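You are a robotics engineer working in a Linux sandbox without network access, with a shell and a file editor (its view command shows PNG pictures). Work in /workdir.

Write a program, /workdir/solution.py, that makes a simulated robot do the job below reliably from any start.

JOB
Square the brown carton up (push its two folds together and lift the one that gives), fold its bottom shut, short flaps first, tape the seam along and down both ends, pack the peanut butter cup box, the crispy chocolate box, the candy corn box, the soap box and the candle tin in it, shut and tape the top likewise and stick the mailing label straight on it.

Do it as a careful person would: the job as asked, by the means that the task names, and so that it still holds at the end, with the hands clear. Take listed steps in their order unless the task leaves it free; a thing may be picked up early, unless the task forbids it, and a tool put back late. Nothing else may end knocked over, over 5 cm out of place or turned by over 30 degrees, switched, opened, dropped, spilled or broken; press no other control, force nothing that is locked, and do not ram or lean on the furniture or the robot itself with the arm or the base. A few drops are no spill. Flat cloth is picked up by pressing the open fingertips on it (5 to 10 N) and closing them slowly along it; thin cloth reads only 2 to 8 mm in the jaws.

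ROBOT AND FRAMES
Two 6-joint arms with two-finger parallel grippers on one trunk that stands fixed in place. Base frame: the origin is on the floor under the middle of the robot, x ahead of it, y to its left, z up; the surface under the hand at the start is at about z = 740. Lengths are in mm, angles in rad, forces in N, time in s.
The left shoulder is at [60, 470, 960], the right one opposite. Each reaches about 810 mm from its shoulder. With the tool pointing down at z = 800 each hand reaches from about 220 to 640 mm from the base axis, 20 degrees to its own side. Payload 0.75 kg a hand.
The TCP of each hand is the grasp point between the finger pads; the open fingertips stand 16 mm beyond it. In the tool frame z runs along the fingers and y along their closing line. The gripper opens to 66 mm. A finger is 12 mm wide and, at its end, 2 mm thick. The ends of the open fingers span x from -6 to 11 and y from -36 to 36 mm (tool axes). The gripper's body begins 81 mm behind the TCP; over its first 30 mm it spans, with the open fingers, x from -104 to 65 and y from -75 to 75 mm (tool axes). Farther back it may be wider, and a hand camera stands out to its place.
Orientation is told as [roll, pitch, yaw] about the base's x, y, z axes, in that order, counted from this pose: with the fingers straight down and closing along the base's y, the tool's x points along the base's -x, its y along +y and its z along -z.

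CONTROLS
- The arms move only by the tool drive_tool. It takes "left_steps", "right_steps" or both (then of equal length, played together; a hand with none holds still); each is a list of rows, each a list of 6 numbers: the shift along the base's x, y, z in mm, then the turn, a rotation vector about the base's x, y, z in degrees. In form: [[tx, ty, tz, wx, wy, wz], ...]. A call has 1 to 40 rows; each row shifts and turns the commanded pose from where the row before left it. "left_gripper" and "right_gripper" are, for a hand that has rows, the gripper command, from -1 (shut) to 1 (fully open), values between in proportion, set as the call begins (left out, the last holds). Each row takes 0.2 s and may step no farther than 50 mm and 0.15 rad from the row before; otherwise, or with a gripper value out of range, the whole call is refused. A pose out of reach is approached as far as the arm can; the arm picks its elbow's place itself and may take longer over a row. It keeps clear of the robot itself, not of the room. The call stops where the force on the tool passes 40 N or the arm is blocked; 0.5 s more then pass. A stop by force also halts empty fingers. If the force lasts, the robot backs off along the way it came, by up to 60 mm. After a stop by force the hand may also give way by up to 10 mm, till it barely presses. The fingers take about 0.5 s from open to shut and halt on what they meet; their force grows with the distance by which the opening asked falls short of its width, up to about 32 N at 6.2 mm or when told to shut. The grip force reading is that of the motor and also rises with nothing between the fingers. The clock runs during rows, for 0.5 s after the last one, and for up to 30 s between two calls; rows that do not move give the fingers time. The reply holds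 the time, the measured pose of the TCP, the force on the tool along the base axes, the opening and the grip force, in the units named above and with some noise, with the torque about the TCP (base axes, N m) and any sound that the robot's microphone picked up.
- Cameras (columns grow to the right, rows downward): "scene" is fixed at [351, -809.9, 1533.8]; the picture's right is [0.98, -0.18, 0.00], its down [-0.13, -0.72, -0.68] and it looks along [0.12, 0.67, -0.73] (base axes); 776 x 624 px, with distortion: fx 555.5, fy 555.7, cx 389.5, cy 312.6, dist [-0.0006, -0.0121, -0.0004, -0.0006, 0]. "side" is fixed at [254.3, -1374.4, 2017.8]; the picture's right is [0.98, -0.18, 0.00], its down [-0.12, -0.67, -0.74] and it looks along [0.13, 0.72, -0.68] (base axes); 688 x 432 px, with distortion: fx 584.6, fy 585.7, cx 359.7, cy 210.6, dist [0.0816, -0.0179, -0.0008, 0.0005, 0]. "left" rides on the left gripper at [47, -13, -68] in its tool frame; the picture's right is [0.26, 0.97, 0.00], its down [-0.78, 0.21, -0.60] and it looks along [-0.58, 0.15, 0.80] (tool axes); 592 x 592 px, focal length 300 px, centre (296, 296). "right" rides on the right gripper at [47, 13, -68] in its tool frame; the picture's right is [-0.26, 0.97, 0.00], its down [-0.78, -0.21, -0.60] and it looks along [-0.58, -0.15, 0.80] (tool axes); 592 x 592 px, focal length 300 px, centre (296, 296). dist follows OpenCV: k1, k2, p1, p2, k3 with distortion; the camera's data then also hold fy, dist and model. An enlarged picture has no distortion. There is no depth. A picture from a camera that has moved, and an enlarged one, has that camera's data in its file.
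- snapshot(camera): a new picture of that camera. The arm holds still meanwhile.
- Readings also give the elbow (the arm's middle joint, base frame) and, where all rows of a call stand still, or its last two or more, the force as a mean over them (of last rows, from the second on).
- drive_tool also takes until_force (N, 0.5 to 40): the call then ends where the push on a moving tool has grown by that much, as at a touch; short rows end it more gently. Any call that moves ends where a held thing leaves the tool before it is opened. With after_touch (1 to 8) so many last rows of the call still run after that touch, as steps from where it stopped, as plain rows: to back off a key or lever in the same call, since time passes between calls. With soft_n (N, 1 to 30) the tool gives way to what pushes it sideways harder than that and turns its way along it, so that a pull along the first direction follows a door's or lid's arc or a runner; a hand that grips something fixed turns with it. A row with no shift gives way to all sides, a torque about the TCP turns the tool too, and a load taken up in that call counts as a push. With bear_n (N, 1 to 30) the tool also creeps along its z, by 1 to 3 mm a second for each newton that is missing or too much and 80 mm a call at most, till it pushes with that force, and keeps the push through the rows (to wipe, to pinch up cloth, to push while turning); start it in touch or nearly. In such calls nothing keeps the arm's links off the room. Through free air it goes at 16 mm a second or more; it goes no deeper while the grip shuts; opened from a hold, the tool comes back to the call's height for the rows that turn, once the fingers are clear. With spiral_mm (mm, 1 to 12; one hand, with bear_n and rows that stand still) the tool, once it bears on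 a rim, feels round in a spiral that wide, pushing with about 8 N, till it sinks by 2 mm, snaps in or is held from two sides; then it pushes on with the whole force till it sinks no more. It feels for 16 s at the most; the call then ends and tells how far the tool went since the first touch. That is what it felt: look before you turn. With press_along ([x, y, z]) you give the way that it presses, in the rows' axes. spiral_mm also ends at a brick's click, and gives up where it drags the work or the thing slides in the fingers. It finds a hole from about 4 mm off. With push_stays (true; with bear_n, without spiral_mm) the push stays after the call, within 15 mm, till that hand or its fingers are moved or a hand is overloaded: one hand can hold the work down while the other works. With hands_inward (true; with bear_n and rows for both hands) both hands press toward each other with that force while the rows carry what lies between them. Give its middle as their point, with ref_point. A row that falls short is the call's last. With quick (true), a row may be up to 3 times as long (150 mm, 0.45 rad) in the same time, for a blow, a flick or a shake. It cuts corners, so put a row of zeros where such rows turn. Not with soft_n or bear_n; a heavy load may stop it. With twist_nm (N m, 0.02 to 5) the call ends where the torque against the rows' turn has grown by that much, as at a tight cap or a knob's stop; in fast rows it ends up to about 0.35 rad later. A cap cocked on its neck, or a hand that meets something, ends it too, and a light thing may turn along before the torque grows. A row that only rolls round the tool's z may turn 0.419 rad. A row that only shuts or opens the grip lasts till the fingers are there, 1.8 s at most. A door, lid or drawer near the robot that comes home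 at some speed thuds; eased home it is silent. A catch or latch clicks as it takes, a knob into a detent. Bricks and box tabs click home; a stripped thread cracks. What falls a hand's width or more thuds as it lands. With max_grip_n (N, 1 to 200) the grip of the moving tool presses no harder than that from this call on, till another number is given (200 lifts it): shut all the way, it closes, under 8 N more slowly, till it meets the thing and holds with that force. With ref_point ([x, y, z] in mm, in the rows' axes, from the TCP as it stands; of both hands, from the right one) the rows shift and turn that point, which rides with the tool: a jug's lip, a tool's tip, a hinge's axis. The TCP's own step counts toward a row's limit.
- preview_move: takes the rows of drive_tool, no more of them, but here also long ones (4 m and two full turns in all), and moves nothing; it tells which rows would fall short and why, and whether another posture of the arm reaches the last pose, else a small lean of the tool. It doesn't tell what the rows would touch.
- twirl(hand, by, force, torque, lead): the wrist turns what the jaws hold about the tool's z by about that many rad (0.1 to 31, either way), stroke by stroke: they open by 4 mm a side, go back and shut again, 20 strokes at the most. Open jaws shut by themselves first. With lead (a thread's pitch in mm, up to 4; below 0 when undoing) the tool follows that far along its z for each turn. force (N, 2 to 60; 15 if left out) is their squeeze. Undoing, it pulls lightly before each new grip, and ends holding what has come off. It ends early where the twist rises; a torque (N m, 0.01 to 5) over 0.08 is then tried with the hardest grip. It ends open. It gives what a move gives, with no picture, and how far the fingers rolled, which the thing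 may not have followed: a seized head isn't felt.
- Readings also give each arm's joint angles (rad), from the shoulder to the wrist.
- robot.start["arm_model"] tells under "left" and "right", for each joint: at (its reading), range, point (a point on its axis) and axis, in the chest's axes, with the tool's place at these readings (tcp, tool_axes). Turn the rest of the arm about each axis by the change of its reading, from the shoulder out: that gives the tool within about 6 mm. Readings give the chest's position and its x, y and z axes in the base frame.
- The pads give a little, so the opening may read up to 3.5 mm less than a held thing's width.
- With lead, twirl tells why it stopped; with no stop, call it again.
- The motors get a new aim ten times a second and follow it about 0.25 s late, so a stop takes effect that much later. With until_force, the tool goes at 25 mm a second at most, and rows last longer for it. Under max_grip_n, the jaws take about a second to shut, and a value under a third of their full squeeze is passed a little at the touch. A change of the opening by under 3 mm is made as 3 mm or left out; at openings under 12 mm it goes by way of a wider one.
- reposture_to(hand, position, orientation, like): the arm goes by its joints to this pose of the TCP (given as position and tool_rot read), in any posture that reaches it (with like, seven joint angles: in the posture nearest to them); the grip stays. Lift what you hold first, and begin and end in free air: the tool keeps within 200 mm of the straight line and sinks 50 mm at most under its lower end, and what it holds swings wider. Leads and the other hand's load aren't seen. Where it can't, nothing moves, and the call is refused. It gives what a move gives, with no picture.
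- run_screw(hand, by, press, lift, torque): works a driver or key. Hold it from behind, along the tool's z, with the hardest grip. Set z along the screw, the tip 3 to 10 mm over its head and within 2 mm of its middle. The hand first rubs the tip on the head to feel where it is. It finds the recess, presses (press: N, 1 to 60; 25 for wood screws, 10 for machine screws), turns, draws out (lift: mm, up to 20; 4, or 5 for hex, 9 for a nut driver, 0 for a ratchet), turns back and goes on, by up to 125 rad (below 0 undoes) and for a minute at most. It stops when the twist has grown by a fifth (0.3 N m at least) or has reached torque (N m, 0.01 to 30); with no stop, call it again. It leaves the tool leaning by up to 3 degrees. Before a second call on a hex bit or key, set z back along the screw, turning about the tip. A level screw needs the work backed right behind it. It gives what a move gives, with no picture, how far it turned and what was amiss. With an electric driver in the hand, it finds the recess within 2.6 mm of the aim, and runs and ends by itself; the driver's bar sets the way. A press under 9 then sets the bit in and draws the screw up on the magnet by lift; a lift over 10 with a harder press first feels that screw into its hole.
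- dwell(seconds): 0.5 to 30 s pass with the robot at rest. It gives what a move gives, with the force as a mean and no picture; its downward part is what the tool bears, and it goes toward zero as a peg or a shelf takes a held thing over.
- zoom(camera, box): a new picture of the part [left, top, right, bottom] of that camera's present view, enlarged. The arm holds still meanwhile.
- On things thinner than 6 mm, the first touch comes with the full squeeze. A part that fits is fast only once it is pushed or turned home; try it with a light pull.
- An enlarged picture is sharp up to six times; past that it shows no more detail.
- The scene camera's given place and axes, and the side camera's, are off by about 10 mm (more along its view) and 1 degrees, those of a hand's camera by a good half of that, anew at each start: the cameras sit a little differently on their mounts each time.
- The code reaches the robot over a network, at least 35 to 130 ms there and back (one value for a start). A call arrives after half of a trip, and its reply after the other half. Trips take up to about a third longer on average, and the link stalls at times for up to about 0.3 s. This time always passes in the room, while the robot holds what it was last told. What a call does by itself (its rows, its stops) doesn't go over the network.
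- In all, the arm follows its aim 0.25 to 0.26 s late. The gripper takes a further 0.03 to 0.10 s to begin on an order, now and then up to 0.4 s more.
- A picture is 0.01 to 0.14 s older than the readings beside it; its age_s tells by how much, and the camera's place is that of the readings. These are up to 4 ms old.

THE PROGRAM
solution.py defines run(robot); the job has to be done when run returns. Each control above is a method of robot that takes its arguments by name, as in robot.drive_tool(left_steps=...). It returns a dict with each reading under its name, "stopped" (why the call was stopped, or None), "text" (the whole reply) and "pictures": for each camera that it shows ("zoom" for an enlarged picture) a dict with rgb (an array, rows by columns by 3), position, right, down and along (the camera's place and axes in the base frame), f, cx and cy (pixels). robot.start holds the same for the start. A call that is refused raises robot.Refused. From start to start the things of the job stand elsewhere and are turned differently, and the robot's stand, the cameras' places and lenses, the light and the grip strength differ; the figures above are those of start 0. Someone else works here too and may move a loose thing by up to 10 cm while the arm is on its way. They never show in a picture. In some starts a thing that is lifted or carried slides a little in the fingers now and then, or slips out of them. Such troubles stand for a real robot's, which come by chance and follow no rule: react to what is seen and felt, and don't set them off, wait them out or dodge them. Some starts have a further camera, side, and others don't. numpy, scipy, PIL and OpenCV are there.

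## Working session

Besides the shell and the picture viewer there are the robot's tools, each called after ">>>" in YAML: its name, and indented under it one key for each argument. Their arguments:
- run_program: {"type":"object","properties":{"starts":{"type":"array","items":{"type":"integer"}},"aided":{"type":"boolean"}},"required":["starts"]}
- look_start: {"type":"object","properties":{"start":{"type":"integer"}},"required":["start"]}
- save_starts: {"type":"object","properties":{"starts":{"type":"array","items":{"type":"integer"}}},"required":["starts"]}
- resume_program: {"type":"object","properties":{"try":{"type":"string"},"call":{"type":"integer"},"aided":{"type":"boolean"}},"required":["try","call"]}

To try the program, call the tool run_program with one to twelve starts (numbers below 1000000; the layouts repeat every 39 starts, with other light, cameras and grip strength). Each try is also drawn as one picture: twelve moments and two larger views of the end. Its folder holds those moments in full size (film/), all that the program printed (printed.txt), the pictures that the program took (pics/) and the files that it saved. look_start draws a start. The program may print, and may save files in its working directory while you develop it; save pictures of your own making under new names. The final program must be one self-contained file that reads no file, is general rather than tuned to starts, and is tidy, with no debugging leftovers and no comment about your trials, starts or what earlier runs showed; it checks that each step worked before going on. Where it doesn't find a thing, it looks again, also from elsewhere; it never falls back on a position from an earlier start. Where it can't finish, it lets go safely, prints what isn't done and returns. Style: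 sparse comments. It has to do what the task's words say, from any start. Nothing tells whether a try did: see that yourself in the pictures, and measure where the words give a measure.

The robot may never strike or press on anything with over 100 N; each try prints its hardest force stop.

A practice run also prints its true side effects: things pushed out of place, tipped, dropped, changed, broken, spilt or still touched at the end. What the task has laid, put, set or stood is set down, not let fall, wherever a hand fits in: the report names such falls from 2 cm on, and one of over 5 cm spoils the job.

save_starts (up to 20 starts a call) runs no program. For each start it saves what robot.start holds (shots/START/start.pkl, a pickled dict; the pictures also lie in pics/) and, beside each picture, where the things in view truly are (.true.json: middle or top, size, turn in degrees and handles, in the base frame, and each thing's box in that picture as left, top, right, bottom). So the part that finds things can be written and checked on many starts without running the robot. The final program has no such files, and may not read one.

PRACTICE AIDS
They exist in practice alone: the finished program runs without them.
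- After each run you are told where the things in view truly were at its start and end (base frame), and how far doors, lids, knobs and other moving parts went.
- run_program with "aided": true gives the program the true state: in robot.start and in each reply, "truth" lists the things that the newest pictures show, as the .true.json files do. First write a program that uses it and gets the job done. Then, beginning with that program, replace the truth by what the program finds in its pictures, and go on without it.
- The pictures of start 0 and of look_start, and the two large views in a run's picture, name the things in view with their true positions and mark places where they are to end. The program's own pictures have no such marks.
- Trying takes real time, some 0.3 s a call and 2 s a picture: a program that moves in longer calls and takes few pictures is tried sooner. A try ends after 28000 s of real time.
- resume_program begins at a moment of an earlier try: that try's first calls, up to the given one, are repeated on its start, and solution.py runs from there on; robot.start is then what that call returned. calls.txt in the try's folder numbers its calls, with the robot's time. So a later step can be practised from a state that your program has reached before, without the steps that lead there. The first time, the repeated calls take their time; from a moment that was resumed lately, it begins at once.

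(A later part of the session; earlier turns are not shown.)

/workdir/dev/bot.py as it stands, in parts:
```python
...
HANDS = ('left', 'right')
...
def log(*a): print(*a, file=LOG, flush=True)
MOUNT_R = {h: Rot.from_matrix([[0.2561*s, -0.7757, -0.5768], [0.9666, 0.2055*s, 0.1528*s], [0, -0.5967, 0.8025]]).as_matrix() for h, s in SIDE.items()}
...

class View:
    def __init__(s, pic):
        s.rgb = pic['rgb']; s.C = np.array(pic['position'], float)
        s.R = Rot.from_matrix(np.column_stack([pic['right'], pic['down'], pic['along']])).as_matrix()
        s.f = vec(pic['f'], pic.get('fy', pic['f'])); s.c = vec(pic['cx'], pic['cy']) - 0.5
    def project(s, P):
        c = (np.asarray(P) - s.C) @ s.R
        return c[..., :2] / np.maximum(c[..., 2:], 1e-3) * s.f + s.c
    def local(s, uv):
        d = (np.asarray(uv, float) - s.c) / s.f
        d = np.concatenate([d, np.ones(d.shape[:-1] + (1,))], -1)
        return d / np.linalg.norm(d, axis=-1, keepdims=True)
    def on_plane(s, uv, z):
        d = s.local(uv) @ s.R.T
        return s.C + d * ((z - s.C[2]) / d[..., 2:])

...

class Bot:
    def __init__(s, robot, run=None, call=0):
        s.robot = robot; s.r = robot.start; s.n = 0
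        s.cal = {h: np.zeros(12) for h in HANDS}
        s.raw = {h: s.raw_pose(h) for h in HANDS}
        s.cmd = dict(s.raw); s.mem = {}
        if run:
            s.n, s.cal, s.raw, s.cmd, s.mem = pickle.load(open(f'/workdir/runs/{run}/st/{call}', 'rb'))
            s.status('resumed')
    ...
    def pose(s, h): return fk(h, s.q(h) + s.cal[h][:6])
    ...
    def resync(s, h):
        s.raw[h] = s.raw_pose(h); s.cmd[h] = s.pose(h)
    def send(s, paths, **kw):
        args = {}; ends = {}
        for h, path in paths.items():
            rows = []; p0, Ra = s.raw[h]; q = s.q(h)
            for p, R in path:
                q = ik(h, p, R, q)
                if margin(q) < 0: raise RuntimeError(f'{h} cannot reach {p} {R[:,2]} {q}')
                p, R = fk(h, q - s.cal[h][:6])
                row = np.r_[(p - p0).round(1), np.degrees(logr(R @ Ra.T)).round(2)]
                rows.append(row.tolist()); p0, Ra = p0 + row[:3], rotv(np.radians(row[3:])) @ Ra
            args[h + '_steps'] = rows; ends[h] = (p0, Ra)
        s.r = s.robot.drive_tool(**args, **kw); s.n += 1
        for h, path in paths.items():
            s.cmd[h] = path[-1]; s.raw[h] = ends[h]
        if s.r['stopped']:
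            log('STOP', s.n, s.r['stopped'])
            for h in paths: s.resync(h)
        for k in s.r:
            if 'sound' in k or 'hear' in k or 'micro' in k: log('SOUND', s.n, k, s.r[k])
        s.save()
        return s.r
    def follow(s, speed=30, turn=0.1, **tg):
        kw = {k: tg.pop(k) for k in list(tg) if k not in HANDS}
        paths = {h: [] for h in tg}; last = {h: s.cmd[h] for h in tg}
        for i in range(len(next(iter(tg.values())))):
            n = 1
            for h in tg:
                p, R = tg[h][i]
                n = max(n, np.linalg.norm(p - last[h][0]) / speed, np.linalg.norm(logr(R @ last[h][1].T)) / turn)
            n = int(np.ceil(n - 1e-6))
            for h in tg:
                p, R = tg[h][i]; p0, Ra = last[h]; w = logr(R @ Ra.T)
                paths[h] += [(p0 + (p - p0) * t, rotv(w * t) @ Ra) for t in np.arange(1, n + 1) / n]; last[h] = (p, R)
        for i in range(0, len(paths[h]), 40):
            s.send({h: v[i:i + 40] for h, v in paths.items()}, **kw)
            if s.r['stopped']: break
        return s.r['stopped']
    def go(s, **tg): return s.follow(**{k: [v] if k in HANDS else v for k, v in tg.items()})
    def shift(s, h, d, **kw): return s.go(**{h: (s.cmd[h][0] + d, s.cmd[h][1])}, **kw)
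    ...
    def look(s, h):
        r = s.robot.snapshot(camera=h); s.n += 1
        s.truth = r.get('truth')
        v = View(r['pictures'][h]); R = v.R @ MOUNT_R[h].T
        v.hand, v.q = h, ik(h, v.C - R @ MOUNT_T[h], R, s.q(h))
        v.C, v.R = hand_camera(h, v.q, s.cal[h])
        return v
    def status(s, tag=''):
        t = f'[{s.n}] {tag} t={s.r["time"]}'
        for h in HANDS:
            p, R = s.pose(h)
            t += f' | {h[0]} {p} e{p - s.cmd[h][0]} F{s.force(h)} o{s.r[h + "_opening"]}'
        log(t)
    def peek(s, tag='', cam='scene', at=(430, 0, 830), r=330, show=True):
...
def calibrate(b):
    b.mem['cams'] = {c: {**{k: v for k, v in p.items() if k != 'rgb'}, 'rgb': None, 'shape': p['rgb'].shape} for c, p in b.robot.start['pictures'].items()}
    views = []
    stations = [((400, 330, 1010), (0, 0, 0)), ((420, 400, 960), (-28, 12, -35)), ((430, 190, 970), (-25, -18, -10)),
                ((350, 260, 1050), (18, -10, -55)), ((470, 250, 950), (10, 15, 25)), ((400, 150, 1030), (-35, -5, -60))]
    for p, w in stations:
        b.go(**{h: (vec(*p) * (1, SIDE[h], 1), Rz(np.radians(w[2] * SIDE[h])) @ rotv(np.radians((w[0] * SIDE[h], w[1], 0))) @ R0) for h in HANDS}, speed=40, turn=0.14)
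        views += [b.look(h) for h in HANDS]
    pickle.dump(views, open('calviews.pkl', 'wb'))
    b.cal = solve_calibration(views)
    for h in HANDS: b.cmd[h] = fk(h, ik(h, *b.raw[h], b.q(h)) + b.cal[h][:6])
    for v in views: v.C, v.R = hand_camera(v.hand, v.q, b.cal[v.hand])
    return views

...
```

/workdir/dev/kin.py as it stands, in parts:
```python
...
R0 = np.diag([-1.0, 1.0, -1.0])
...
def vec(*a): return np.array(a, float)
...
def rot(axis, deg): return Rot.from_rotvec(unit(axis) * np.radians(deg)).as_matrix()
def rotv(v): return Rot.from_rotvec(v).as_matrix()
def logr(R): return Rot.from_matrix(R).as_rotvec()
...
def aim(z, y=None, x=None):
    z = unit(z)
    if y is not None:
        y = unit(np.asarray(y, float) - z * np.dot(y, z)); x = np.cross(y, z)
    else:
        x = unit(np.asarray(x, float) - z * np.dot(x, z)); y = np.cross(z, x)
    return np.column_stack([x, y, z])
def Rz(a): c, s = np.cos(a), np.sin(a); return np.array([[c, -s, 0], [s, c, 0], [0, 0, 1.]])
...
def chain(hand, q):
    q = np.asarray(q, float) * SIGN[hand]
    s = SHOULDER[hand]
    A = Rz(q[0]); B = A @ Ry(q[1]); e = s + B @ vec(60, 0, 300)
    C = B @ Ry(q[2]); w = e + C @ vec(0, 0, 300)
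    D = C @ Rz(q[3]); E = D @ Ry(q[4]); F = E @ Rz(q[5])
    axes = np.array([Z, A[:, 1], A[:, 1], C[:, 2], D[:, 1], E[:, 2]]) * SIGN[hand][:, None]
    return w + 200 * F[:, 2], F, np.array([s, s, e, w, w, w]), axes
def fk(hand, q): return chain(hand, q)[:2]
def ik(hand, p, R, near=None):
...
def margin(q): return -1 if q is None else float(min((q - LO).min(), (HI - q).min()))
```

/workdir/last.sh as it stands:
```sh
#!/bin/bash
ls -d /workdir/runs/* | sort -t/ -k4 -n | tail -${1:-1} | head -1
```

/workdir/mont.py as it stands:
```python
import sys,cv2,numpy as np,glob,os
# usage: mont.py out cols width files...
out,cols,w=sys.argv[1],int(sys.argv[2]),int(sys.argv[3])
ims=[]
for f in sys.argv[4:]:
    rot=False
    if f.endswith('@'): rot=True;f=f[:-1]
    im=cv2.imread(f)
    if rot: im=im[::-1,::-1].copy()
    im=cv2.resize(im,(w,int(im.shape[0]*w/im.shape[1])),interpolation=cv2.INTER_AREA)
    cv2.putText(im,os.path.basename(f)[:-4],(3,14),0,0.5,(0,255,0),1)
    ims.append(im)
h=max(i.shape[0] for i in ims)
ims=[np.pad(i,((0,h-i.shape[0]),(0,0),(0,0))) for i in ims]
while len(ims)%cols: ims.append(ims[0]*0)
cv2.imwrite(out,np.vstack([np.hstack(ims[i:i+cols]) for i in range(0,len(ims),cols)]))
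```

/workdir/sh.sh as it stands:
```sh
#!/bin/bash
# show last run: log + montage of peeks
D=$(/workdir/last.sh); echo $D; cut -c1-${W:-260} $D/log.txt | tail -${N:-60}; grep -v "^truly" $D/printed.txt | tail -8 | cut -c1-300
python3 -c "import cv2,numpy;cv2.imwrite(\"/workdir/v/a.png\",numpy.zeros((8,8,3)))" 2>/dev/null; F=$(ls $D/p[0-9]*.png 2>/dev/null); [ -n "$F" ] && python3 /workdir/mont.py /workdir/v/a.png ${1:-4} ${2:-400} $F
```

```bash
cd /workdir; ./sh.sh
```

```text
/workdir/runs/009_start16
[19] resumed t=23.4 | l [380.9 327.9 995.8] e[ 0.9 -2.1 -4.2] F[ 4.8 -0.9  0.8] o66.0 | r [ 380.8 -326.7 1003.7] e[0.8 3.3 3.7] F[3.1 1.2 0.7] o66.0
[ 0.3  0.7  1.9  1.2  0.7 -2.3] [ 0.3  0.6  1.9  1.   0.7 -2. ] [ 0.   0.7 -0.7] [ 0.  -0.8 -0.6]
[20]  t=27.7 | l [434.1 224.1 809.9] e[-4.9  1.2 -1.8] F[-3.1  0.7  1.2] o66.0 | r [ 434.5 -237.2  848.6] e[-4.5 -0.2  5.4] F[-4.2 -2.   0.8] o66.0
[21]  t=30.3 | l [434.5 221.5 757.1] e[-4.5  2.6  4.3] F[-12.    9.   17.3] o64.5 | r [ 437.5 -224.2  772.4] e[-1.5 10.9 21.2] F[-5.2  1.2 19.5] o65.8
[22]  t=32.0 | l [440.2 219.1 757. ] e[ 1.2 12.2  4.3] F[-10.3   8.8  13.7] o65.0 | r [ 440.4 -214.2  770.9] e[ 1.4  2.9 19.7] F[-7.9 -3.9 20.1] o65.2
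      C [439.0, 75.0, 742.0] y-90.0 t0, back wall=178, black tape gun [456.0, -317.0, 788.0] y-3.0 t19, left B=0, left T=0, left wall=2, mailing label [464.0, -469.0, 821.0] y-90.0 t0, right B=-0, right T=-0, right wall=2
[24] arc15 t=33.8 | l [440.9 218.9 757.4] e[ 1.9 12.   4.7] F[-10.4   9.   15.1] o64.8 | r [ 432.8 -211.7  787.6] e[-6.2 -4.  -5.6] F[-0.1  0.3 -2.8] o66.0
      C [439.0, 75.0, 742.0] y-90.0 t0, back wall=178, black tape gun [456.0, -326.0, 775.0] y-1.0 t0, left B=0, left T=0, left wall=2, mailing label [464.0, -469.0, 821.0] y-90.0 t0, right B=-0, right T=-0, right wall=2
[26] arc45 t=36.6 | l [441.2 217.9 757.8] e[ 2.2 11.   5.1] F[-8.5  9.1 13.4] o65.0 | r [ 433.9 -171.4  858.6] e[-5.1 -2.8 -6.5] F[-0.2 -0.1 -3.5] o66.0
      C [439.0, 75.0, 742.0] y-90.0 t0, back B=0, back wall=178, left B=0, left T=0, left wall=2, mailing label [464.0, -469.0, 821.0] y-90.0 t0, right B=-0, right T=-0, right wall=2
[28] arc75 t=39.5 | l [441.7 218.  757.1] e[ 2.7 11.1  4.4] F[-8.2  9.1 12.2] o65.0 | r [ 436.7 -101.8  909.8] e[-2.3 -3.   2. ] F[-4.5 -2.9  0.3] o66.0
      C [439.0, 75.0, 742.0] y-90.0 t0, back B=0, back wall=178, front B=0, front T=0, left B=0, left T=0, left wall=2, mailing label [464.0, -469.0, 821.0] y-90.0 t0, right wall=2
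[30] arc95 t=41.5 | l [441.2 217.2 757.1] e[ 2.2 10.3  4.4] F[-7.2  8.3 12.6] o65.0 | r [437.3 -46.9 916.6] e[-1.7 -2.6  2.7] F[-4.6 -3.4 -0.9] o66.0
      C [439.0, 75.0, 742.0] y-90.0 t0, back B=0, back wall=178, front B=0, front T=0, left B=0, left T=0, left wall=2, mailing label [464.0, -469.0, 821.0] y-90.0 t0, right wall=2
[32] arc60 t=44.6 | l [441.9 217.  757.5] e[ 2.9 10.1  4.8] F[-7.4  7.1 12.2] o65.0 | r [ 437.2 -136.5  886.8] e[-1.8 -0.  -4.2] F[ 4.   2.9 -1.4] o66.0
      C [439.0, 75.0, 742.0] y-90.0 t0, back B=0, back wall=178, front T=0, left B=0, left T=0, left wall=2, mailing label [464.0, -469.0, 821.0] y-90.0 t0, right B=-0, right wall=2
[34] arc30 t=47.4 | l [441.9 217.  757.5] e[ 2.9 10.1  4.8] F[-7.9  8.3 12.6] o65.0 | r [ 437.6 -192.   841.6] e[-1.4  0.8  9.9] F[1.1 0.1 1.5] o66.0
      C [439.0, 75.0, 742.0] y-90.0 t0, back wall=178, black tape gun [456.0, -326.0, 775.0] y-1.0 t0, left B=0, left T=0, left wall=2, mailing label [464.0, -469.0, 821.0] y-90.0 t0, right B=-0, right T=-0, right wall=2
```

View /workdir/v/a.png

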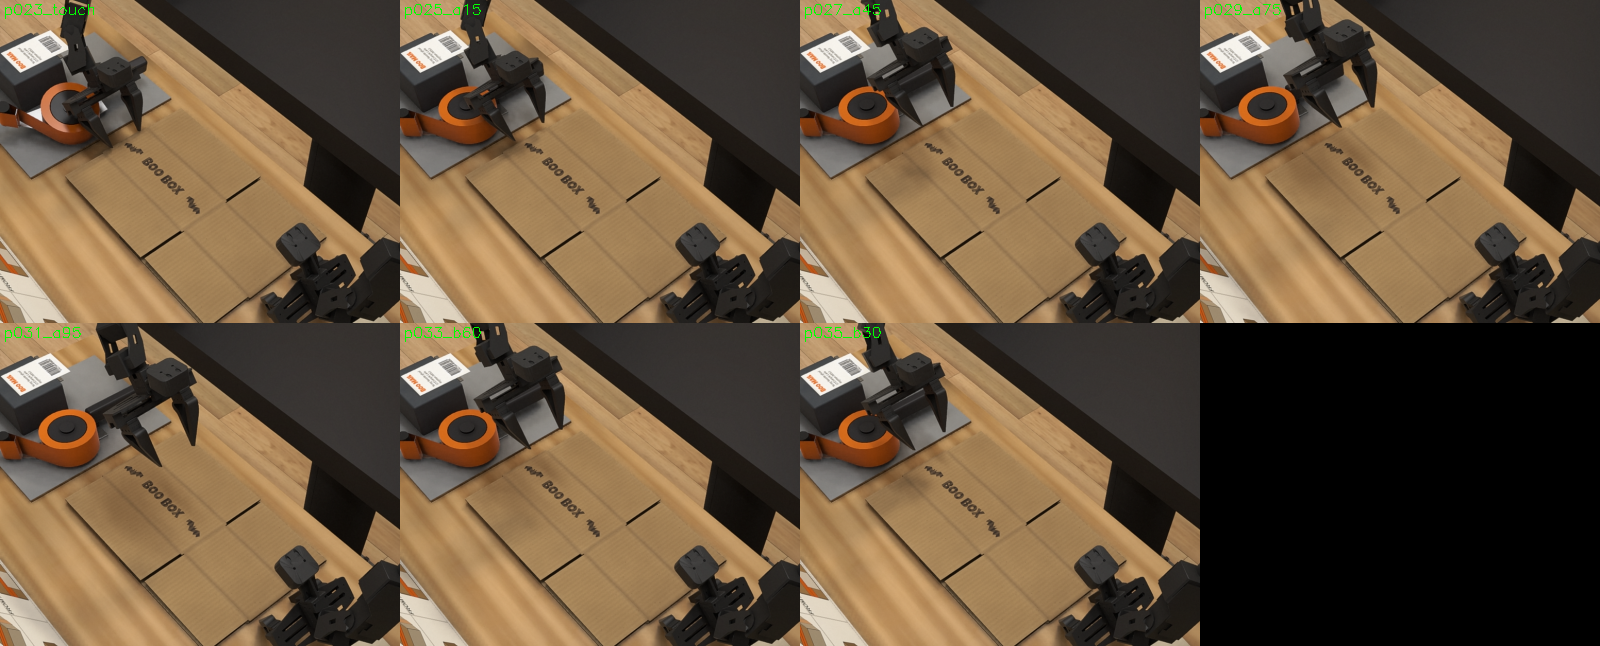

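```bash
cd /workdir; cat > solution.py <<'E'
import sys; sys.path.insert(0,'/workdir/dev')
from bot import *
def run(robot):
    b=Bot(robot,'007_start16',19)
    M=MOUNT_R['left']
    Rl=aim(vec(0.12,-1,0.0),y=-Z)@M.T
    Rl=aim(vec(0,-1,0.35),y=Z)@M.T
    log(Rl)
    b.go(left=(vec(380,170,1000),Rl),right=(vec(380,-170,960),R0))
    out=[]
    for a,g in ((0,1),(90,1),(90,-1),(-90,1)):
        b.go(right=(vec(380,-170,960),rot(Z,a)@R0),right_gripper=g,turn=0.14)
        v=b.look('left'); p,R=b.pose('right')
        c=v.project(p-70*R[:,2]); k=110
        r=robot.zoom(camera='left',box=[int(c[0]-k),int(c[1]-k),int(c[0]+k),int(c[1]+k)])
        z=View(r['pictures']['zoom']); z.C,z.R=v.C,v.R
        ax=R[:,0] if a==0 else R[:,1]
        U,W=np.meshgrid(np.arange(-120,120,0.5),np.arange(-190,30,0.5))
        uv=z.project(p+U[...,None]*ax+W[...,None]*R[:,2]).astype(np.float32)
        im=cv2.remap((255*(z.rgb[:,:,::-1]/255.)**0.6).astype(np.uint8),uv[...,0],uv[...,1],cv2.INTER_LINEAR)
        for u in range(-120,120,20):
            for w in range(-180,30,20): cv2.circle(im,(2*(u+120),2*(w+190)),2 if u==0 or w==0 else 1,(0,0,255) if u==0 or w==0 else (0,255,0),-1)
        cv2.imwrite(f'p{len(out)}.png',im); out.append(1); log(R.T@(v.C-p))
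E
```

```text
(no output)
```

>>> resume_program:
  try: "007_start16"
  call: 19

```text
start 16: the program ran to its end; ended at 40 s after 13 calls; force stops 0; side effects: none; picture: runs/010_start16/film.png
truly, at the start (base frame, mm): brown carton middle [439.0, 75.0, 742.0], turned -90.0 degrees; peanut butter cup box middle [611.0, 437.0, 760.0], turned -6.0 degrees; brown carton inside top [394.0, 75.0, 828.0], turned -90.0 degrees; crispy chocolate box middle [601.0, 345.0, 759.0], turned -4.0 degrees; candy corn box middle [477.0, 452.0, 761.0], turned -9.0 degrees; soap box middle [472.0, 359.0, 761.0], turned -6.0 degrees; candle tin middle [384.0, 408.0, 764.0], turned -96.0 degrees; mailing label middle [464.0, -469.0, 821.0], turned -90.0 degrees; brown carton back bottom flap middle [345.0, -95.0, 752.0], turned to 0.0 degrees (shut 90.0, open 0.0); brown carton front bottom flap middle [345.0, 75.0, 742.0], turned to 0.0 degrees (shut 90.0, open 0.0); brown carton left bottom flap middle [349.0, 110.0, 749.0], turned to 0.0 degrees (shut 90.0, open 0.0); brown carton back wall middle [439.0, -95.0, 752.0], turned to 178.0 degrees (shut 90.0, open 0.0); brown carton right bottom flap middle [349.0, -130.0, 745.0], turned to -0.0 degrees (shut 90.0, open 0.0); brown carton left wall middle [439.0, 110.0, 749.0], turned to 2.0 degrees (shut 90.0, open 0.0); brown carton right wall middle [439.0, -130.0, 745.0], turned to 2.0 degrees (shut 90.0, open 0.0); brown carton back top flap middle [533.0, -95.0, 752.0], turned to 0.0 degrees (shut 90.0, open 0.0)
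truly, at the end (base frame, mm): brown carton middle [439.0, 75.0, 742.0], turned -90.0 degrees; peanut butter cup box middle [611.0, 437.0, 760.0], turned -6.0 degrees; brown carton inside top [394.0, 75.0, 828.0], turned -90.0 degrees; crispy chocolate box middle [601.0, 345.0, 759.0], turned -4.0 degrees; candy corn box middle [477.0, 452.0, 761.0], turned -9.0 degrees; soap box middle [472.0, 359.0, 761.0], turned -6.0 degrees; candle tin middle [384.0, 408.0, 764.0], turned -96.0 degrees; mailing label middle [464.0, -469.0, 821.0], turned -90.0 degrees; brown carton right bottom flap middle [349.0, -130.0, 745.0], turned to -0.0 degrees (shut 90.0, open 0.0); brown carton back bottom flap middle [345.0, -95.0, 752.0], turned to 0.0 degrees (shut 90.0, open 0.0); brown carton right wall middle [439.0, -130.0, 745.0], turned to 2.0 degrees (shut 90.0, open 0.0); brown carton back wall middle [439.0, -95.0, 752.0], turned to 178.0 degrees (shut 90.0, open 0.0); brown carton left bottom flap middle [349.0, 110.0, 749.0], turned to 0.0 degrees (shut 90.0, open 0.0); black tape gun middle [458.0, -326.0, 775.0], turned 0.0 degrees; brown carton left wall middle [439.0, 110.0, 749.0], turned to 2.0 degrees (shut 90.0, open 0.0); brown carton right top flap middle [529.0, -130.0, 745.0], turned to -0.0 degrees (shut 90.0, open 0.0)
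truly, parts that move: brown carton back bottom flap turns from 90 (shut) to 0 (open) degrees: 0 at the start, 0 to 0 on the way, 0 at the end; brown carton front bottom flap turns from 90 (shut) to 0 (open) degrees: 0 at the start, 0 to 0 on the way, 0 at the end; brown carton left bottom flap turns from 90 (shut) to 0 (open) degrees: 0 at the start, 0 to 0 on the way, 0 at the end; brown carton back wall turns from 90 (shut) to 0 (open) degrees: 178 at the start, 178 to 178 on the way, 178 at the end; brown carton right bottom flap turns from 90 (shut) to 0 (open) degrees: -0 at the start, -0 to -0 on the way, -0 at the end; brown carton left wall turns from 90 (shut) to 0 (open) degrees: 2 at the start, 2 to 2 on the way, 2 at the end; brown carton right wall turns from 90 (shut) to 0 (open) degrees: 2 at the start, 2 to 2 on the way, 2 at the end; brown carton back top flap turns from 90 (shut) to 0 (open) degrees: 0 at the start, 0 to 0 on the way, 0 at the end
```

```bash
cd /workdir; ./sh.sh 4 480
```

```text
/workdir/runs/010_start16
[19] resumed t=23.4 | l [380.9 327.9 995.8] e[ 0.9 -2.1 -4.2] F[ 4.8 -0.9  0.8] o66.0 | r [ 380.8 -326.7 1003.7] e[0.8 3.3 3.7] F[3.1 1.2 0.7] o66.0
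[[ 0.3  1.   0. ]
 [ 0.3 -0.1 -1. ]
 [-0.9  0.2 -0.3]]
[  0.1 422.4  -6.3]
[-420.4    1.9  -10.7]
[-419.8    1.1   -9.5]
[420.1   1.5 -23. ]
```

View /workdir/v/a.png

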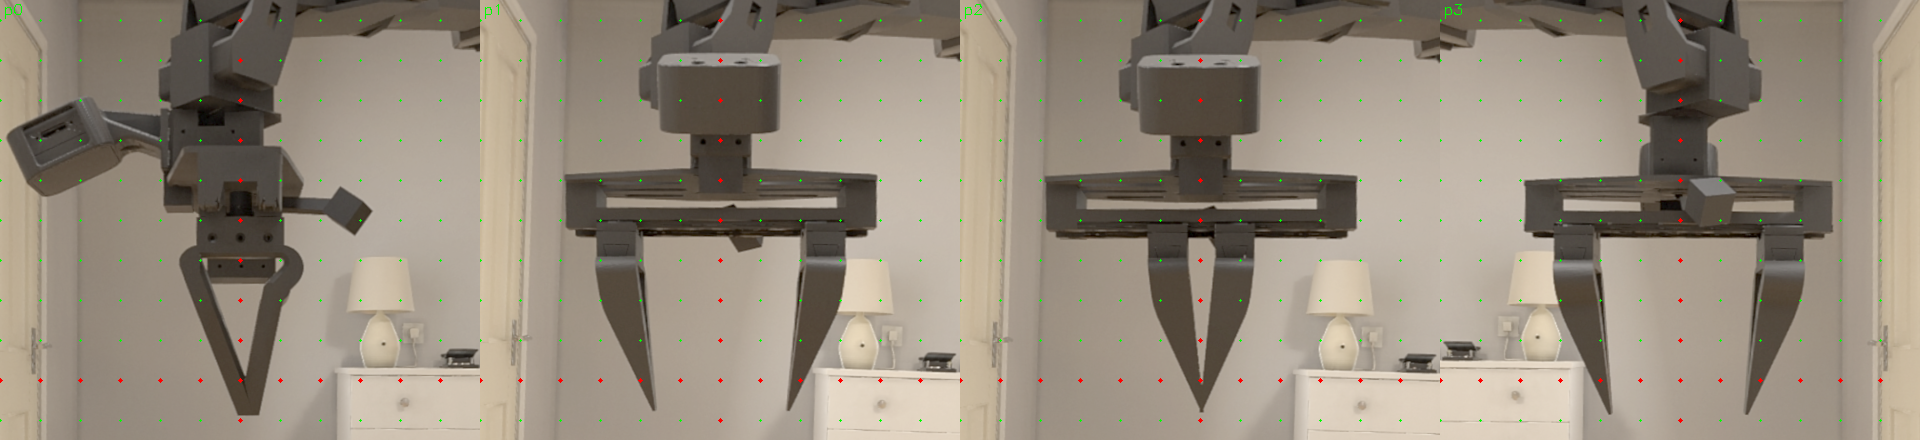

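```bash
cd /workdir
cat > dev/lay.py <<'E'
import sys; sys.path.insert(0,'/workdir/dev')
import json,numpy as np,cv2
from kin import *
def things(s):
    th={}
    for c in ['scene','left','right','side']:
        try: d=json.load(open(f'/workdir/shots/{s}/pics/000_{c}.true.json'))
        except: continue
        for t in d['things']: th[t['name']]=t
    return th
def rect(c,w,h,yaw):
    R=Rz(np.radians(yaw))[:2,:2]; return np.array([c[:2]+R@vec(a*w/2,b*h/2) for a,b in((1,1),(-1,1),(-1,-1),(1,-1))])
def layout(s):
    th=things(s);L={}
    c=th['brown carton'];L['yaw']=c['yaw']+90;R=Rz(np.radians(L['yaw']));L['c']=vec(*c['centre'])+R@vec(0,-85,0)
    l=th['mailing label'];L['tyaw']=l['yaw']+90;Rt=Rz(np.radians(L['tyaw']));L['label']=vec(*l['centre'])
    L['roller']=L['label']+Rt@vec(135,93,-46)
    L['treats']=[th[n] for n in('peanut butter cup box','crispy chocolate box','candy corn box','soap box','candle tin')]
    t=th['candle tin'];L['byaw']=t['yaw'];L['board']=vec(*t['centre'])+Rz(np.radians(t['yaw']))@vec(-9.5,128,0)
    return L
if __name__=='__main__':
    ims=[]
    for s in range(39):
        L=layout(s);im=np.full((150,270,3),255,np.uint8);P=lambda p:np.array([(680-np.asarray(p)[...,1])/5,(860-np.asarray(p)[...,0])/5]).T.astype(np.int32)
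        Rt=Rz(np.radians(L['tyaw']))
        cv2.fillPoly(im,[P(rect(L['label']+Rt@vec(-5,74,0),330,280,L['tyaw']))],(200,200,200))
        cv2.fillPoly(im,[P(rect(L['board'],200,320,L['byaw']))],(200,230,230))
        cv2.polylines(im,[P(rect(L['c'],274,410,L['yaw']))],1,(0,80,160))
        cv2.polylines(im,[P(rect(L['c'],101,410,L['yaw']))],1,(0,80,160))
        roll=L['roller']+Rt@vec(-109,58,0)
        cv2.circle(im,tuple(P(roll)),11,(0,128,255),-1);cv2.line(im,tuple(P(L['roller']+Rt@vec(-167,33,0))),tuple(P(L['roller']+Rt@vec(-294,33,0))),0,4)
        cv2.fillPoly(im,[P(rect(L['label']+Rt@vec(26,0,0),118,120,L['tyaw']))],(90,90,90))
        for t in L['treats']: cv2.fillPoly(im,[P(rect(vec(*t['centre']),*t['size'][:2],t['yaw']))],(0,160,0))
        for y in(470,-470): cv2.circle(im,tuple(P(vec(60,y))),118,(255,150,150),1)
        cv2.putText(im,str(s),(2,12),0,0.45,(0,0,255));ims.append(im)
        R=Rz(np.radians(L['yaw']));fr=L['c']+R@vec(0,-205,0);fl=L['c']+R@vec(0,205,0)
        dt=min(-cv2.pointPolygonTest(rect(vec(*t['centre']),*t['size'][:2],t['yaw']).astype(np.float32),tuple(fl[:2]),True) for t in L['treats'])
        db=-cv2.pointPolygonTest(rect(L['board'],200,320,L['byaw']).astype(np.float32),tuple(fl[:2]),True)
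        dk=-cv2.pointPolygonTest(rect(L['label']+Rt@vec(-5,74,0),330,280,L['tyaw']).astype(np.float32),tuple(fr[:2]),True)
        print(s,'roll %.0f tb %.0f treat %.0f brd %.0f;'%(np.linalg.norm((fr-roll)[:2])-54,dk,dt,db),end=' ')
    ims+=[ims[0]*0]*3
    cv2.imwrite('/workdir/v/a.png',np.vstack([np.hstack(ims[i:i+7]) for i in range(0,42,7)]))
E
python3 dev/lay.py
```

```text
0 roll 129 tb 63 treat 117 brd 88; 1 roll 46 tb 37 treat 147 brd 120; 2 roll 92 tb 56 treat 80 brd 74; 3 roll 47 tb 3 treat 107 brd 81; 4 roll 61 tb 40 treat 56 brd 29; 5 roll 66 tb 57 treat 124 brd 98; 6 roll 55 tb -4 treat 171 brd 143; 7 roll 49 tb 40 treat 58 brd 44; 8 roll 116 tb 3 treat 199 brd 170; 9 roll 143 tb 109 treat 85 brd 57; 10 roll 103 tb 40 treat 72 brd 66; 11 roll 81 tb 72 treat 106 brd 80; 12 roll 55 tb 28 treat 197 brd 169; 13 roll 42 tb 20 treat 162 brd 107; 14 roll 66 tb 29 treat 172 brd 143; 15 roll 30 tb 21 treat 122 brd 95; 16 roll 61 tb 40 treat 142 brd 116; 17 roll 61 tb 40 treat 188 brd 161; 18 roll 44 tb 33 treat 107 brd 81; 19 roll 129 tb 62 treat 101 brd 78; 20 roll 78 tb 62 treat 78 brd 68; 21 roll 110 tb 101 treat 145 brd 126; 22 roll 157 tb 71 treat 217 brd 190; 23 roll 18 tb 3 treat 113 brd 99; 24 roll 61 tb 40 treat 69 brd 38; 25 roll 28 tb 16 treat 232 brd 203; 26 roll 32 tb 22 treat 99 brd 70; 27 roll 150 tb 100 treat 133 brd 104; 28 roll 88 tb 32 treat 121 brd 90; 29 roll 61 tb 40 treat 75 brd 24; 30 roll 61 tb 40 treat 116 brd 87; 31 roll 83 tb 58 treat 103 brd 73; 32 roll 48 tb 17 treat 139 brd 65; 33 roll 122 tb 27 treat 187 brd 159; 34 roll 44 tb 21 treat 197 brd 144; 35 roll 61 tb 40 treat 62 brd 45; 36 roll 61 tb 40 treat 154 brd 127; 37 roll 61 tb 40 treat 140 brd 109; 38 roll 21 tb 12 treat 184 brd 151; 
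```

View /workdir/v/a.png

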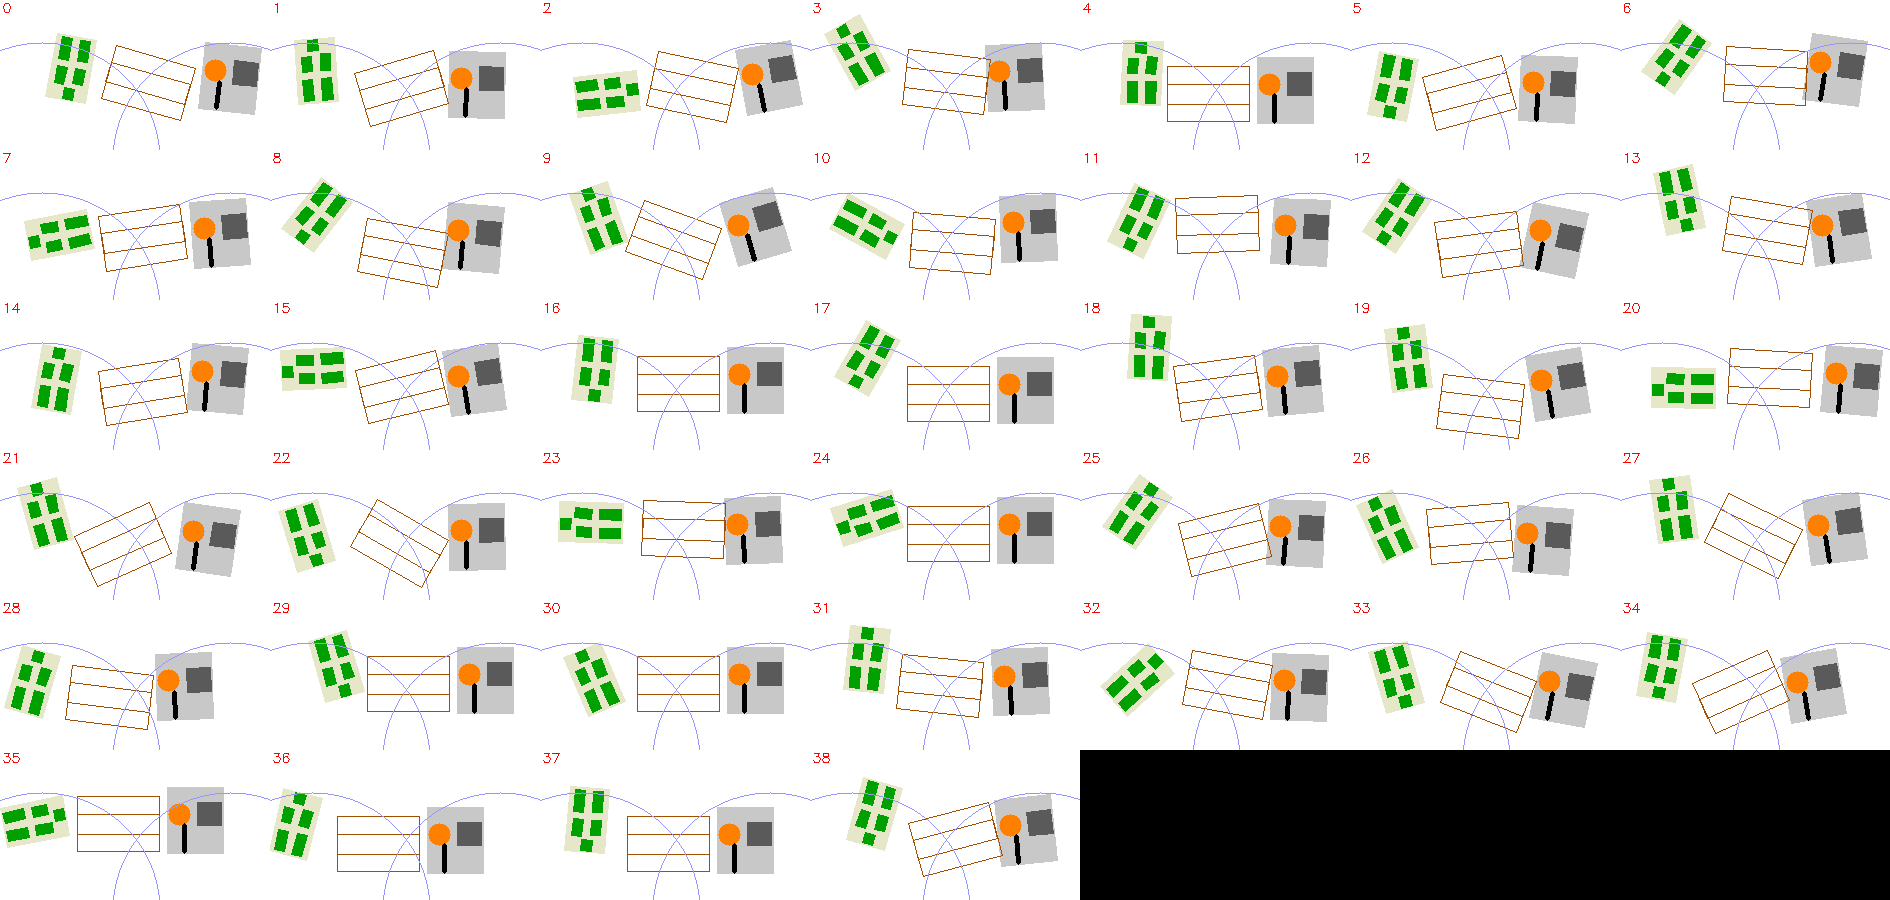

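```bash
cd /workdir
cat > /tmp/a.py <<E
import sys; sys.path.insert(0,'/workdir/dev')
from kin import *
import pickle,numpy as np
from scipy.optimize import least_squares
np.set_printoptions(precision=1,suppress=True,linewidth=200)
d=pickle.load(open('/workdir/runs/006_start24/data.pkl','rb'))
def grav(h,q):
    p,R,pts,ax=chain(h,q)
    ms=[(0.8,(pts[1]*0.3+pts[2]*0.7),2),(0.75,(pts[2]+pts[3])/2,3),(0.75,p+R@vec(-12,0,-115),6)]
    t=np.zeros(6)
    for m,c,n in ms: t[:n]+=np.einsum('ij,ij->i',ax[:n],np.cross((c-pts[:n])/1000,-9.81*m*Z))
    return t
for h in ['left','right']:
    D=[x for x in d if x[0]==h]
    p0,Ra=fk(h,D[3][1][-1]);pc,Rc=p0,Ra;P=[]
    for _,qs,q,F,T in D[4:]:
        ps=[]
        for qc in qs:
            p,R=fk(h,qc);row=np.r_[(p-p0).round(1),np.degrees(logr(R@Ra.T)).round(2)];p0,Ra=p,R
            pc=pc+row[:3];Rc=rotv(np.radians(row[3:]))@Rc;ps.append((pc,Rc))
        P.append((ps,q,grav(h,q)))
    def res(x,show=False):
        out=[];qm=D[3][2].copy();V=[]
        for ps,q,g in P:
            db=x[6:12].copy();db[1:3]+=x[12:14]*np.abs(g[1:3]);sag=np.zeros(6);sag[1:3]=x[14:16]*g[1:3]
            for p,R in ps:
                qc=ik(h,p+x[:3],rotv(x[3:6]/1000)@R,qm)+sag/1000
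                qm=np.clip(qm,qc-db/1000,qc+db/1000)
            out.append((qm-q)*1000);V.append(np.r_[(qc-q)*1000,g[1],q[4]]); qm=q.copy()
        return (np.array(out),np.array(V)) if show else np.ravel(out)
    s=least_squares(res,np.r_[np.zeros(6),np.ones(6)*5,np.zeros(4)],loss='soft_l1')
    o,V=res(s.x,True)
    print(h,s.x,o.std(0),np.median(np.abs(o),0))
    i=np.argsort(V[:,6]);print(np.c_[V[i,6],V[i,1]][::2].T)
E
python3 /tmp/a.py
```

```text
left [-0.2  0.   5.2 -5.3 -6.5  0.2  3.5  4.7 -4.5  4.   3.8  4.3  1.4  3.7  2.7  1.9] [3.2 2.8 3.8 8.5 4.2 9. ] [1.8 1.9 2.2 3.4 3.3 4.3]
[[  2.3   2.6   2.8   3.3   3.4   3.4   3.5   3.5   3.7   3.9   4.4   4.6   4.6   4.7   4.8   4.9   5.2   5.3   5.6   5.7   5.9   5.9   6.    6.1   6.2   6.4   6.5   6.6   6.7   6.9   7.    7.4
    7.4   7.9]
 [-10.4  -6.5  -7.3  -9.7 -10.5   1.7  -8.7  -8.6 -12.9 -12.    8.8   9.9 -13.9 -10.8  16.1 -11.1  11.8 -12.3 -11.6  14.5   4.3   7.7  15.4   9.1  11.6  12.7  17.2  14.7   7.9  16.3  13.8  13.5
   20.7 -15.9]]
right [ 0.4  0.5  9.5 18.6 -6.4 -0.7  3.4  7.2  3.   5.2  4.6 -2.2  1.   2.2  2.5  1.2] [ 4.2  4.3  6.2 10.3  7.6 11.5] [2.  2.  3.5 6.1 5.  8. ]
[[  2.6   3.1   3.5   3.7   3.7   3.8   3.9   4.1   4.2   4.3   4.4   4.4   4.6   4.7   4.7   4.7   5.3   5.4   5.5   5.6   5.7   5.9   6.    6.2   6.4   6.4   6.6   6.9   7.    7.3   7.4   7.5
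    7.6   7.7   8.1]
 [ -5.4 -11.  -10.8  -7.6 -10.8   4.7  10.5 -12.6 -14.7  -1.2   9.3 -10.1   6.8 -12.2  13.6  12.4  14.3  10.5 -13.2   5.8  10.5 -10.6 -10.1  13.1  16.2  14.   11.1   7.4  -2.7  13.7  12.8  22.5
   20.7  13.6  15.6]]
```

```bash
cd /workdir; python3 - <<'E'
s=open('dev/bot.py').read()
s=s.replace("""                if margin(q) < 0: raise RuntimeError(f'{h} cannot reach {p} {R[:,2]} {q}')
                p, R = fk(h, q - s.cal[h][:6])
""","""                if margin(q) < 0: raise RuntimeError(f'{h} cannot reach {p} {R[:,2]} {q}')
                lead = np.clip(s.mem.get('lead' + h, np.zeros(6)) + 3 * (q - qprev), -FRICTION, FRICTION)
                s.mem['lead' + h] = lead; qprev = q
                p, R = fk(h, q + lead + s.mem.get('bias' + h, 0) - s.cal[h][:6])
""")
s=s.replace("rows = []; p0, Ra = s.raw[h]; q = s.q(h)","rows = []; p0, Ra = s.raw[h]; qprev = q = ik(h, *s.cmd[h], s.q(h))")
s=s.replace("class View:","FRICTION = vec(3, 11, 7, 3, 3, 3) / 1000\n\nclass View:")
s=s.replace("""s.cmd[h] = s.pose(h)
""","""s.cmd[h] = s.pose(h); s.mem['lead' + h] = np.zeros(6); s.mem['bias' + h] = np.zeros(6)
    def settle(s, *hands, tol=2.0):
        for i in range(4):
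            bad = [h for h in hands if np.linalg.norm(s.pose(h)[0] - s.cmd[h][0]) > tol]
            if not bad: break
            for h in bad:
                e = ik(h, *s.cmd[h], s.q(h)) - s.q(h) - s.cal[h][:6]
                s.mem['bias' + h] = s.mem.get('bias' + h, 0) + 0.7 * e
                s.mem['lead' + h] = np.clip(s.mem['lead' + h] + 1.5 * e, -FRICTION, FRICTION)
            s.send({h: [s.cmd[h]] for h in bad})
""")
s=s.replace("def go(s, **tg)","def tip(s, h):\n        p, R = s.pose(h); return p + R @ TIP\n    def go(s, **tg)")
s=s.replace("class Bot:","TIP = vec(4, 0, 16)\ndef tip(p, R, at=TIP): return (np.asarray(p, float) - R @ at, R)\n\nclass Bot:")
s=s.replace("t += f' | {h[0]} {p} e","t += f' | {h[0]} {p + R @ TIP} e")
s=s.replace("speed=30, turn=0.1,","speed=28, turn=0.1,").replace("speed=40, turn=0.14","speed=32, turn=0.12")
open('dev/bot.py','w').write(s)
E
cat > solution.py <<'E'
import sys; sys.path.insert(0,'/workdir/dev')
from bot import *
def run(robot):
    b=Bot(robot,'007_start16',19)
    xc=439
    Rl=aim(vec(0,-np.sin(0.75),-np.cos(0.75)),y=X)
    RR=lambda t: aim(vec(0,np.sin(np.radians(t)),-np.cos(np.radians(t))),y=-X)
    b.go(left=tip(vec(xc,206,800),Rl),right=tip(vec(xc,-226,830),RR(12))); b.status()
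    b.go(left=tip(vec(xc,204,760),Rl),right=tip(vec(xc,-226,760),RR(12)),speed=10); b.status()
    b.settle(*HANDS); b.status()
    b.go(left=tip(vec(xc,203,742),Rl),right=tip(vec(xc,-226,745),RR(12)),speed=4); b.status()
    b.go(right=tip(vec(xc,-203,745),RR(12)),speed=4); b.status()
    b.peek('touch')
    def arc(a0,a1):
        P=[]
        for a in np.linspace(a0,a1,int(abs(a1-a0)/3)+1)[1:]:
            t=np.radians(a); r=160; off=np.interp(a,[0,30,60],[0,4,7])
            p=vec(xc,-43-r*np.cos(t)-off*np.sin(t),745+r*np.sin(t)-off*np.cos(t))
            P.append(tip(p,RR(np.interp(a,[0,10,45],[12,12,40]))))
        b.follow(right=P); b.status(f'arc{a1}')
    arc(0,15); b.peek('a15')
    arc(15,45); b.peek('a45')
    arc(45,75); b.peek('a75')
    arc(75,95); b.peek('a95')
    arc(95,60); b.peek('b60')
    arc(60,30); b.peek('b30')
E
```

```text
(no output)
```

>>> resume_program:
  try: "007_start16"
  call: 19
  aided: true

```text
start 16: the program ran to its end; ended at 52 s after 21 calls; force stops 0; side effects: parcel right is still touched; parcel left is still touched; parcel right bottom is still touched; picture: runs/011_start16/film.png
truly, at the start (base frame, mm): brown carton middle [439.0, 75.0, 742.0], turned -90.0 degrees; peanut butter cup box middle [611.0, 437.0, 760.0], turned -6.0 degrees; brown carton inside top [394.0, 75.0, 828.0], turned -90.0 degrees; crispy chocolate box middle [601.0, 345.0, 759.0], turned -4.0 degrees; candy corn box middle [477.0, 452.0, 761.0], turned -9.0 degrees; soap box middle [472.0, 359.0, 761.0], turned -6.0 degrees; candle tin middle [384.0, 408.0, 764.0], turned -96.0 degrees; mailing label middle [464.0, -469.0, 821.0], turned -90.0 degrees; brown carton back bottom flap middle [345.0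, -95.0, 752.0], turned to 0.0 degrees (shut 90.0, open 0.0); brown carton front bottom flap middle [345.0, 75.0, 742.0], turned to 0.0 degrees (shut 90.0, open 0.0); brown carton left bottom flap middle [349.0, 110.0, 749.0], turned to 0.0 degrees (shut 90.0, open 0.0); brown carton back wall middle [439.0, -95.0, 752.0], turned to 178.0 degrees (shut 90.0, open 0.0); brown carton right bottom flap middle [349.0, -130.0, 745.0], turned to -0.0 degrees (shut 90.0, open 0.0); brown carton left wall middle [439.0, 110.0, 749.0], turned to 2.0 degrees (shut 90.0, open 0.0); brown carton right wall middle [439.0, -130.0, 745.0], turned to 2.0 degrees (shut 90.0, open 0.0); brown carton back top flap middle [533.0, -95.0, 752.0], turned to 0.0 degrees (shut 90.0, open 0.0)
truly, at the end (base frame, mm): brown carton middle [454.0, 81.0, 742.0], turned -89.0 degrees; peanut butter cup box middle [611.0, 437.0, 760.0], turned -6.0 degrees; brown carton inside top [410.0, 80.0, 828.0], turned -89.0 degrees; crispy chocolate box middle [601.0, 345.0, 759.0], turned -4.0 degrees; candy corn box middle [477.0, 452.0, 761.0], turned -9.0 degrees; soap box middle [472.0, 359.0, 761.0], turned -6.0 degrees; candle tin middle [384.0, 408.0, 764.0], turned -96.0 degrees; mailing label middle [464.0, -469.0, 821.0], turned -90.0 degrees; brown carton left wall middle [454.0, 129.0, 789.0], turned to 30.7 degrees (shut 90.0, open 0.0); brown carton right wall middle [456.0, -113.0, 785.0], turned to 30.6 degrees (shut 90.0, open 0.0); brown carton left bottom flap middle [364.0, 128.0, 789.0], turned to 0.0 degrees (shut 90.0, open 0.0); brown carton right bottom flap middle [366.0, -114.0, 785.0], turned to 0.3 degrees (shut 90.0, open 0.0); brown carton back wall middle [456.0, -65.0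, 832.0], turned to 149.4 degrees (shut 90.0, open 0.0); brown carton left top flap middle [544.0, 130.0, 789.0], turned to 0.0 degrees (shut 90.0, open 0.0); brown carton right top flap middle [546.0, -112.0, 785.0], turned to -0.0 degrees (shut 90.0, open 0.0); black tape gun middle [458.0, -326.0, 775.0], turned 0.0 degrees
truly, parts that move: brown carton back bottom flap turns from 90 (shut) to 0 (open) degrees: 0 at the start, 0 to 0 on the way, 0 at the end; brown carton front bottom flap turns from 90 (shut) to 0 (open) degrees: 0 at the start, 0 to 0 on the way, 0 at the end; brown carton left bottom flap turns from 90 (shut) to 0 (open) degrees: 0 at the start, 0 to 0 on the way, 0 at the end; brown carton back wall turns from 90 (shut) to 0 (open) degrees: 178 at the start, 89.4 to 178 on the way, 149.4 at the end; brown carton right bottom flap turns from 90 (shut) to 0 (open) degrees: -0 at the start, -0 to 0.3 on the way, 0.3 at the end; brown carton left wall turns from 90 (shut) to 0 (open) degrees: 2 at the start, 2 to 90.6 on the way, 30.7 at the end; brown carton right wall turns from 90 (shut) to 0 (open) degrees: 2 at the start, 2 to 90.6 on the way, 30.6 at the end; brown carton back top flap turns from 90 (shut) to 0 (open) degrees: 0 at the start, 0 to 0 on the way, 0 at the end
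```

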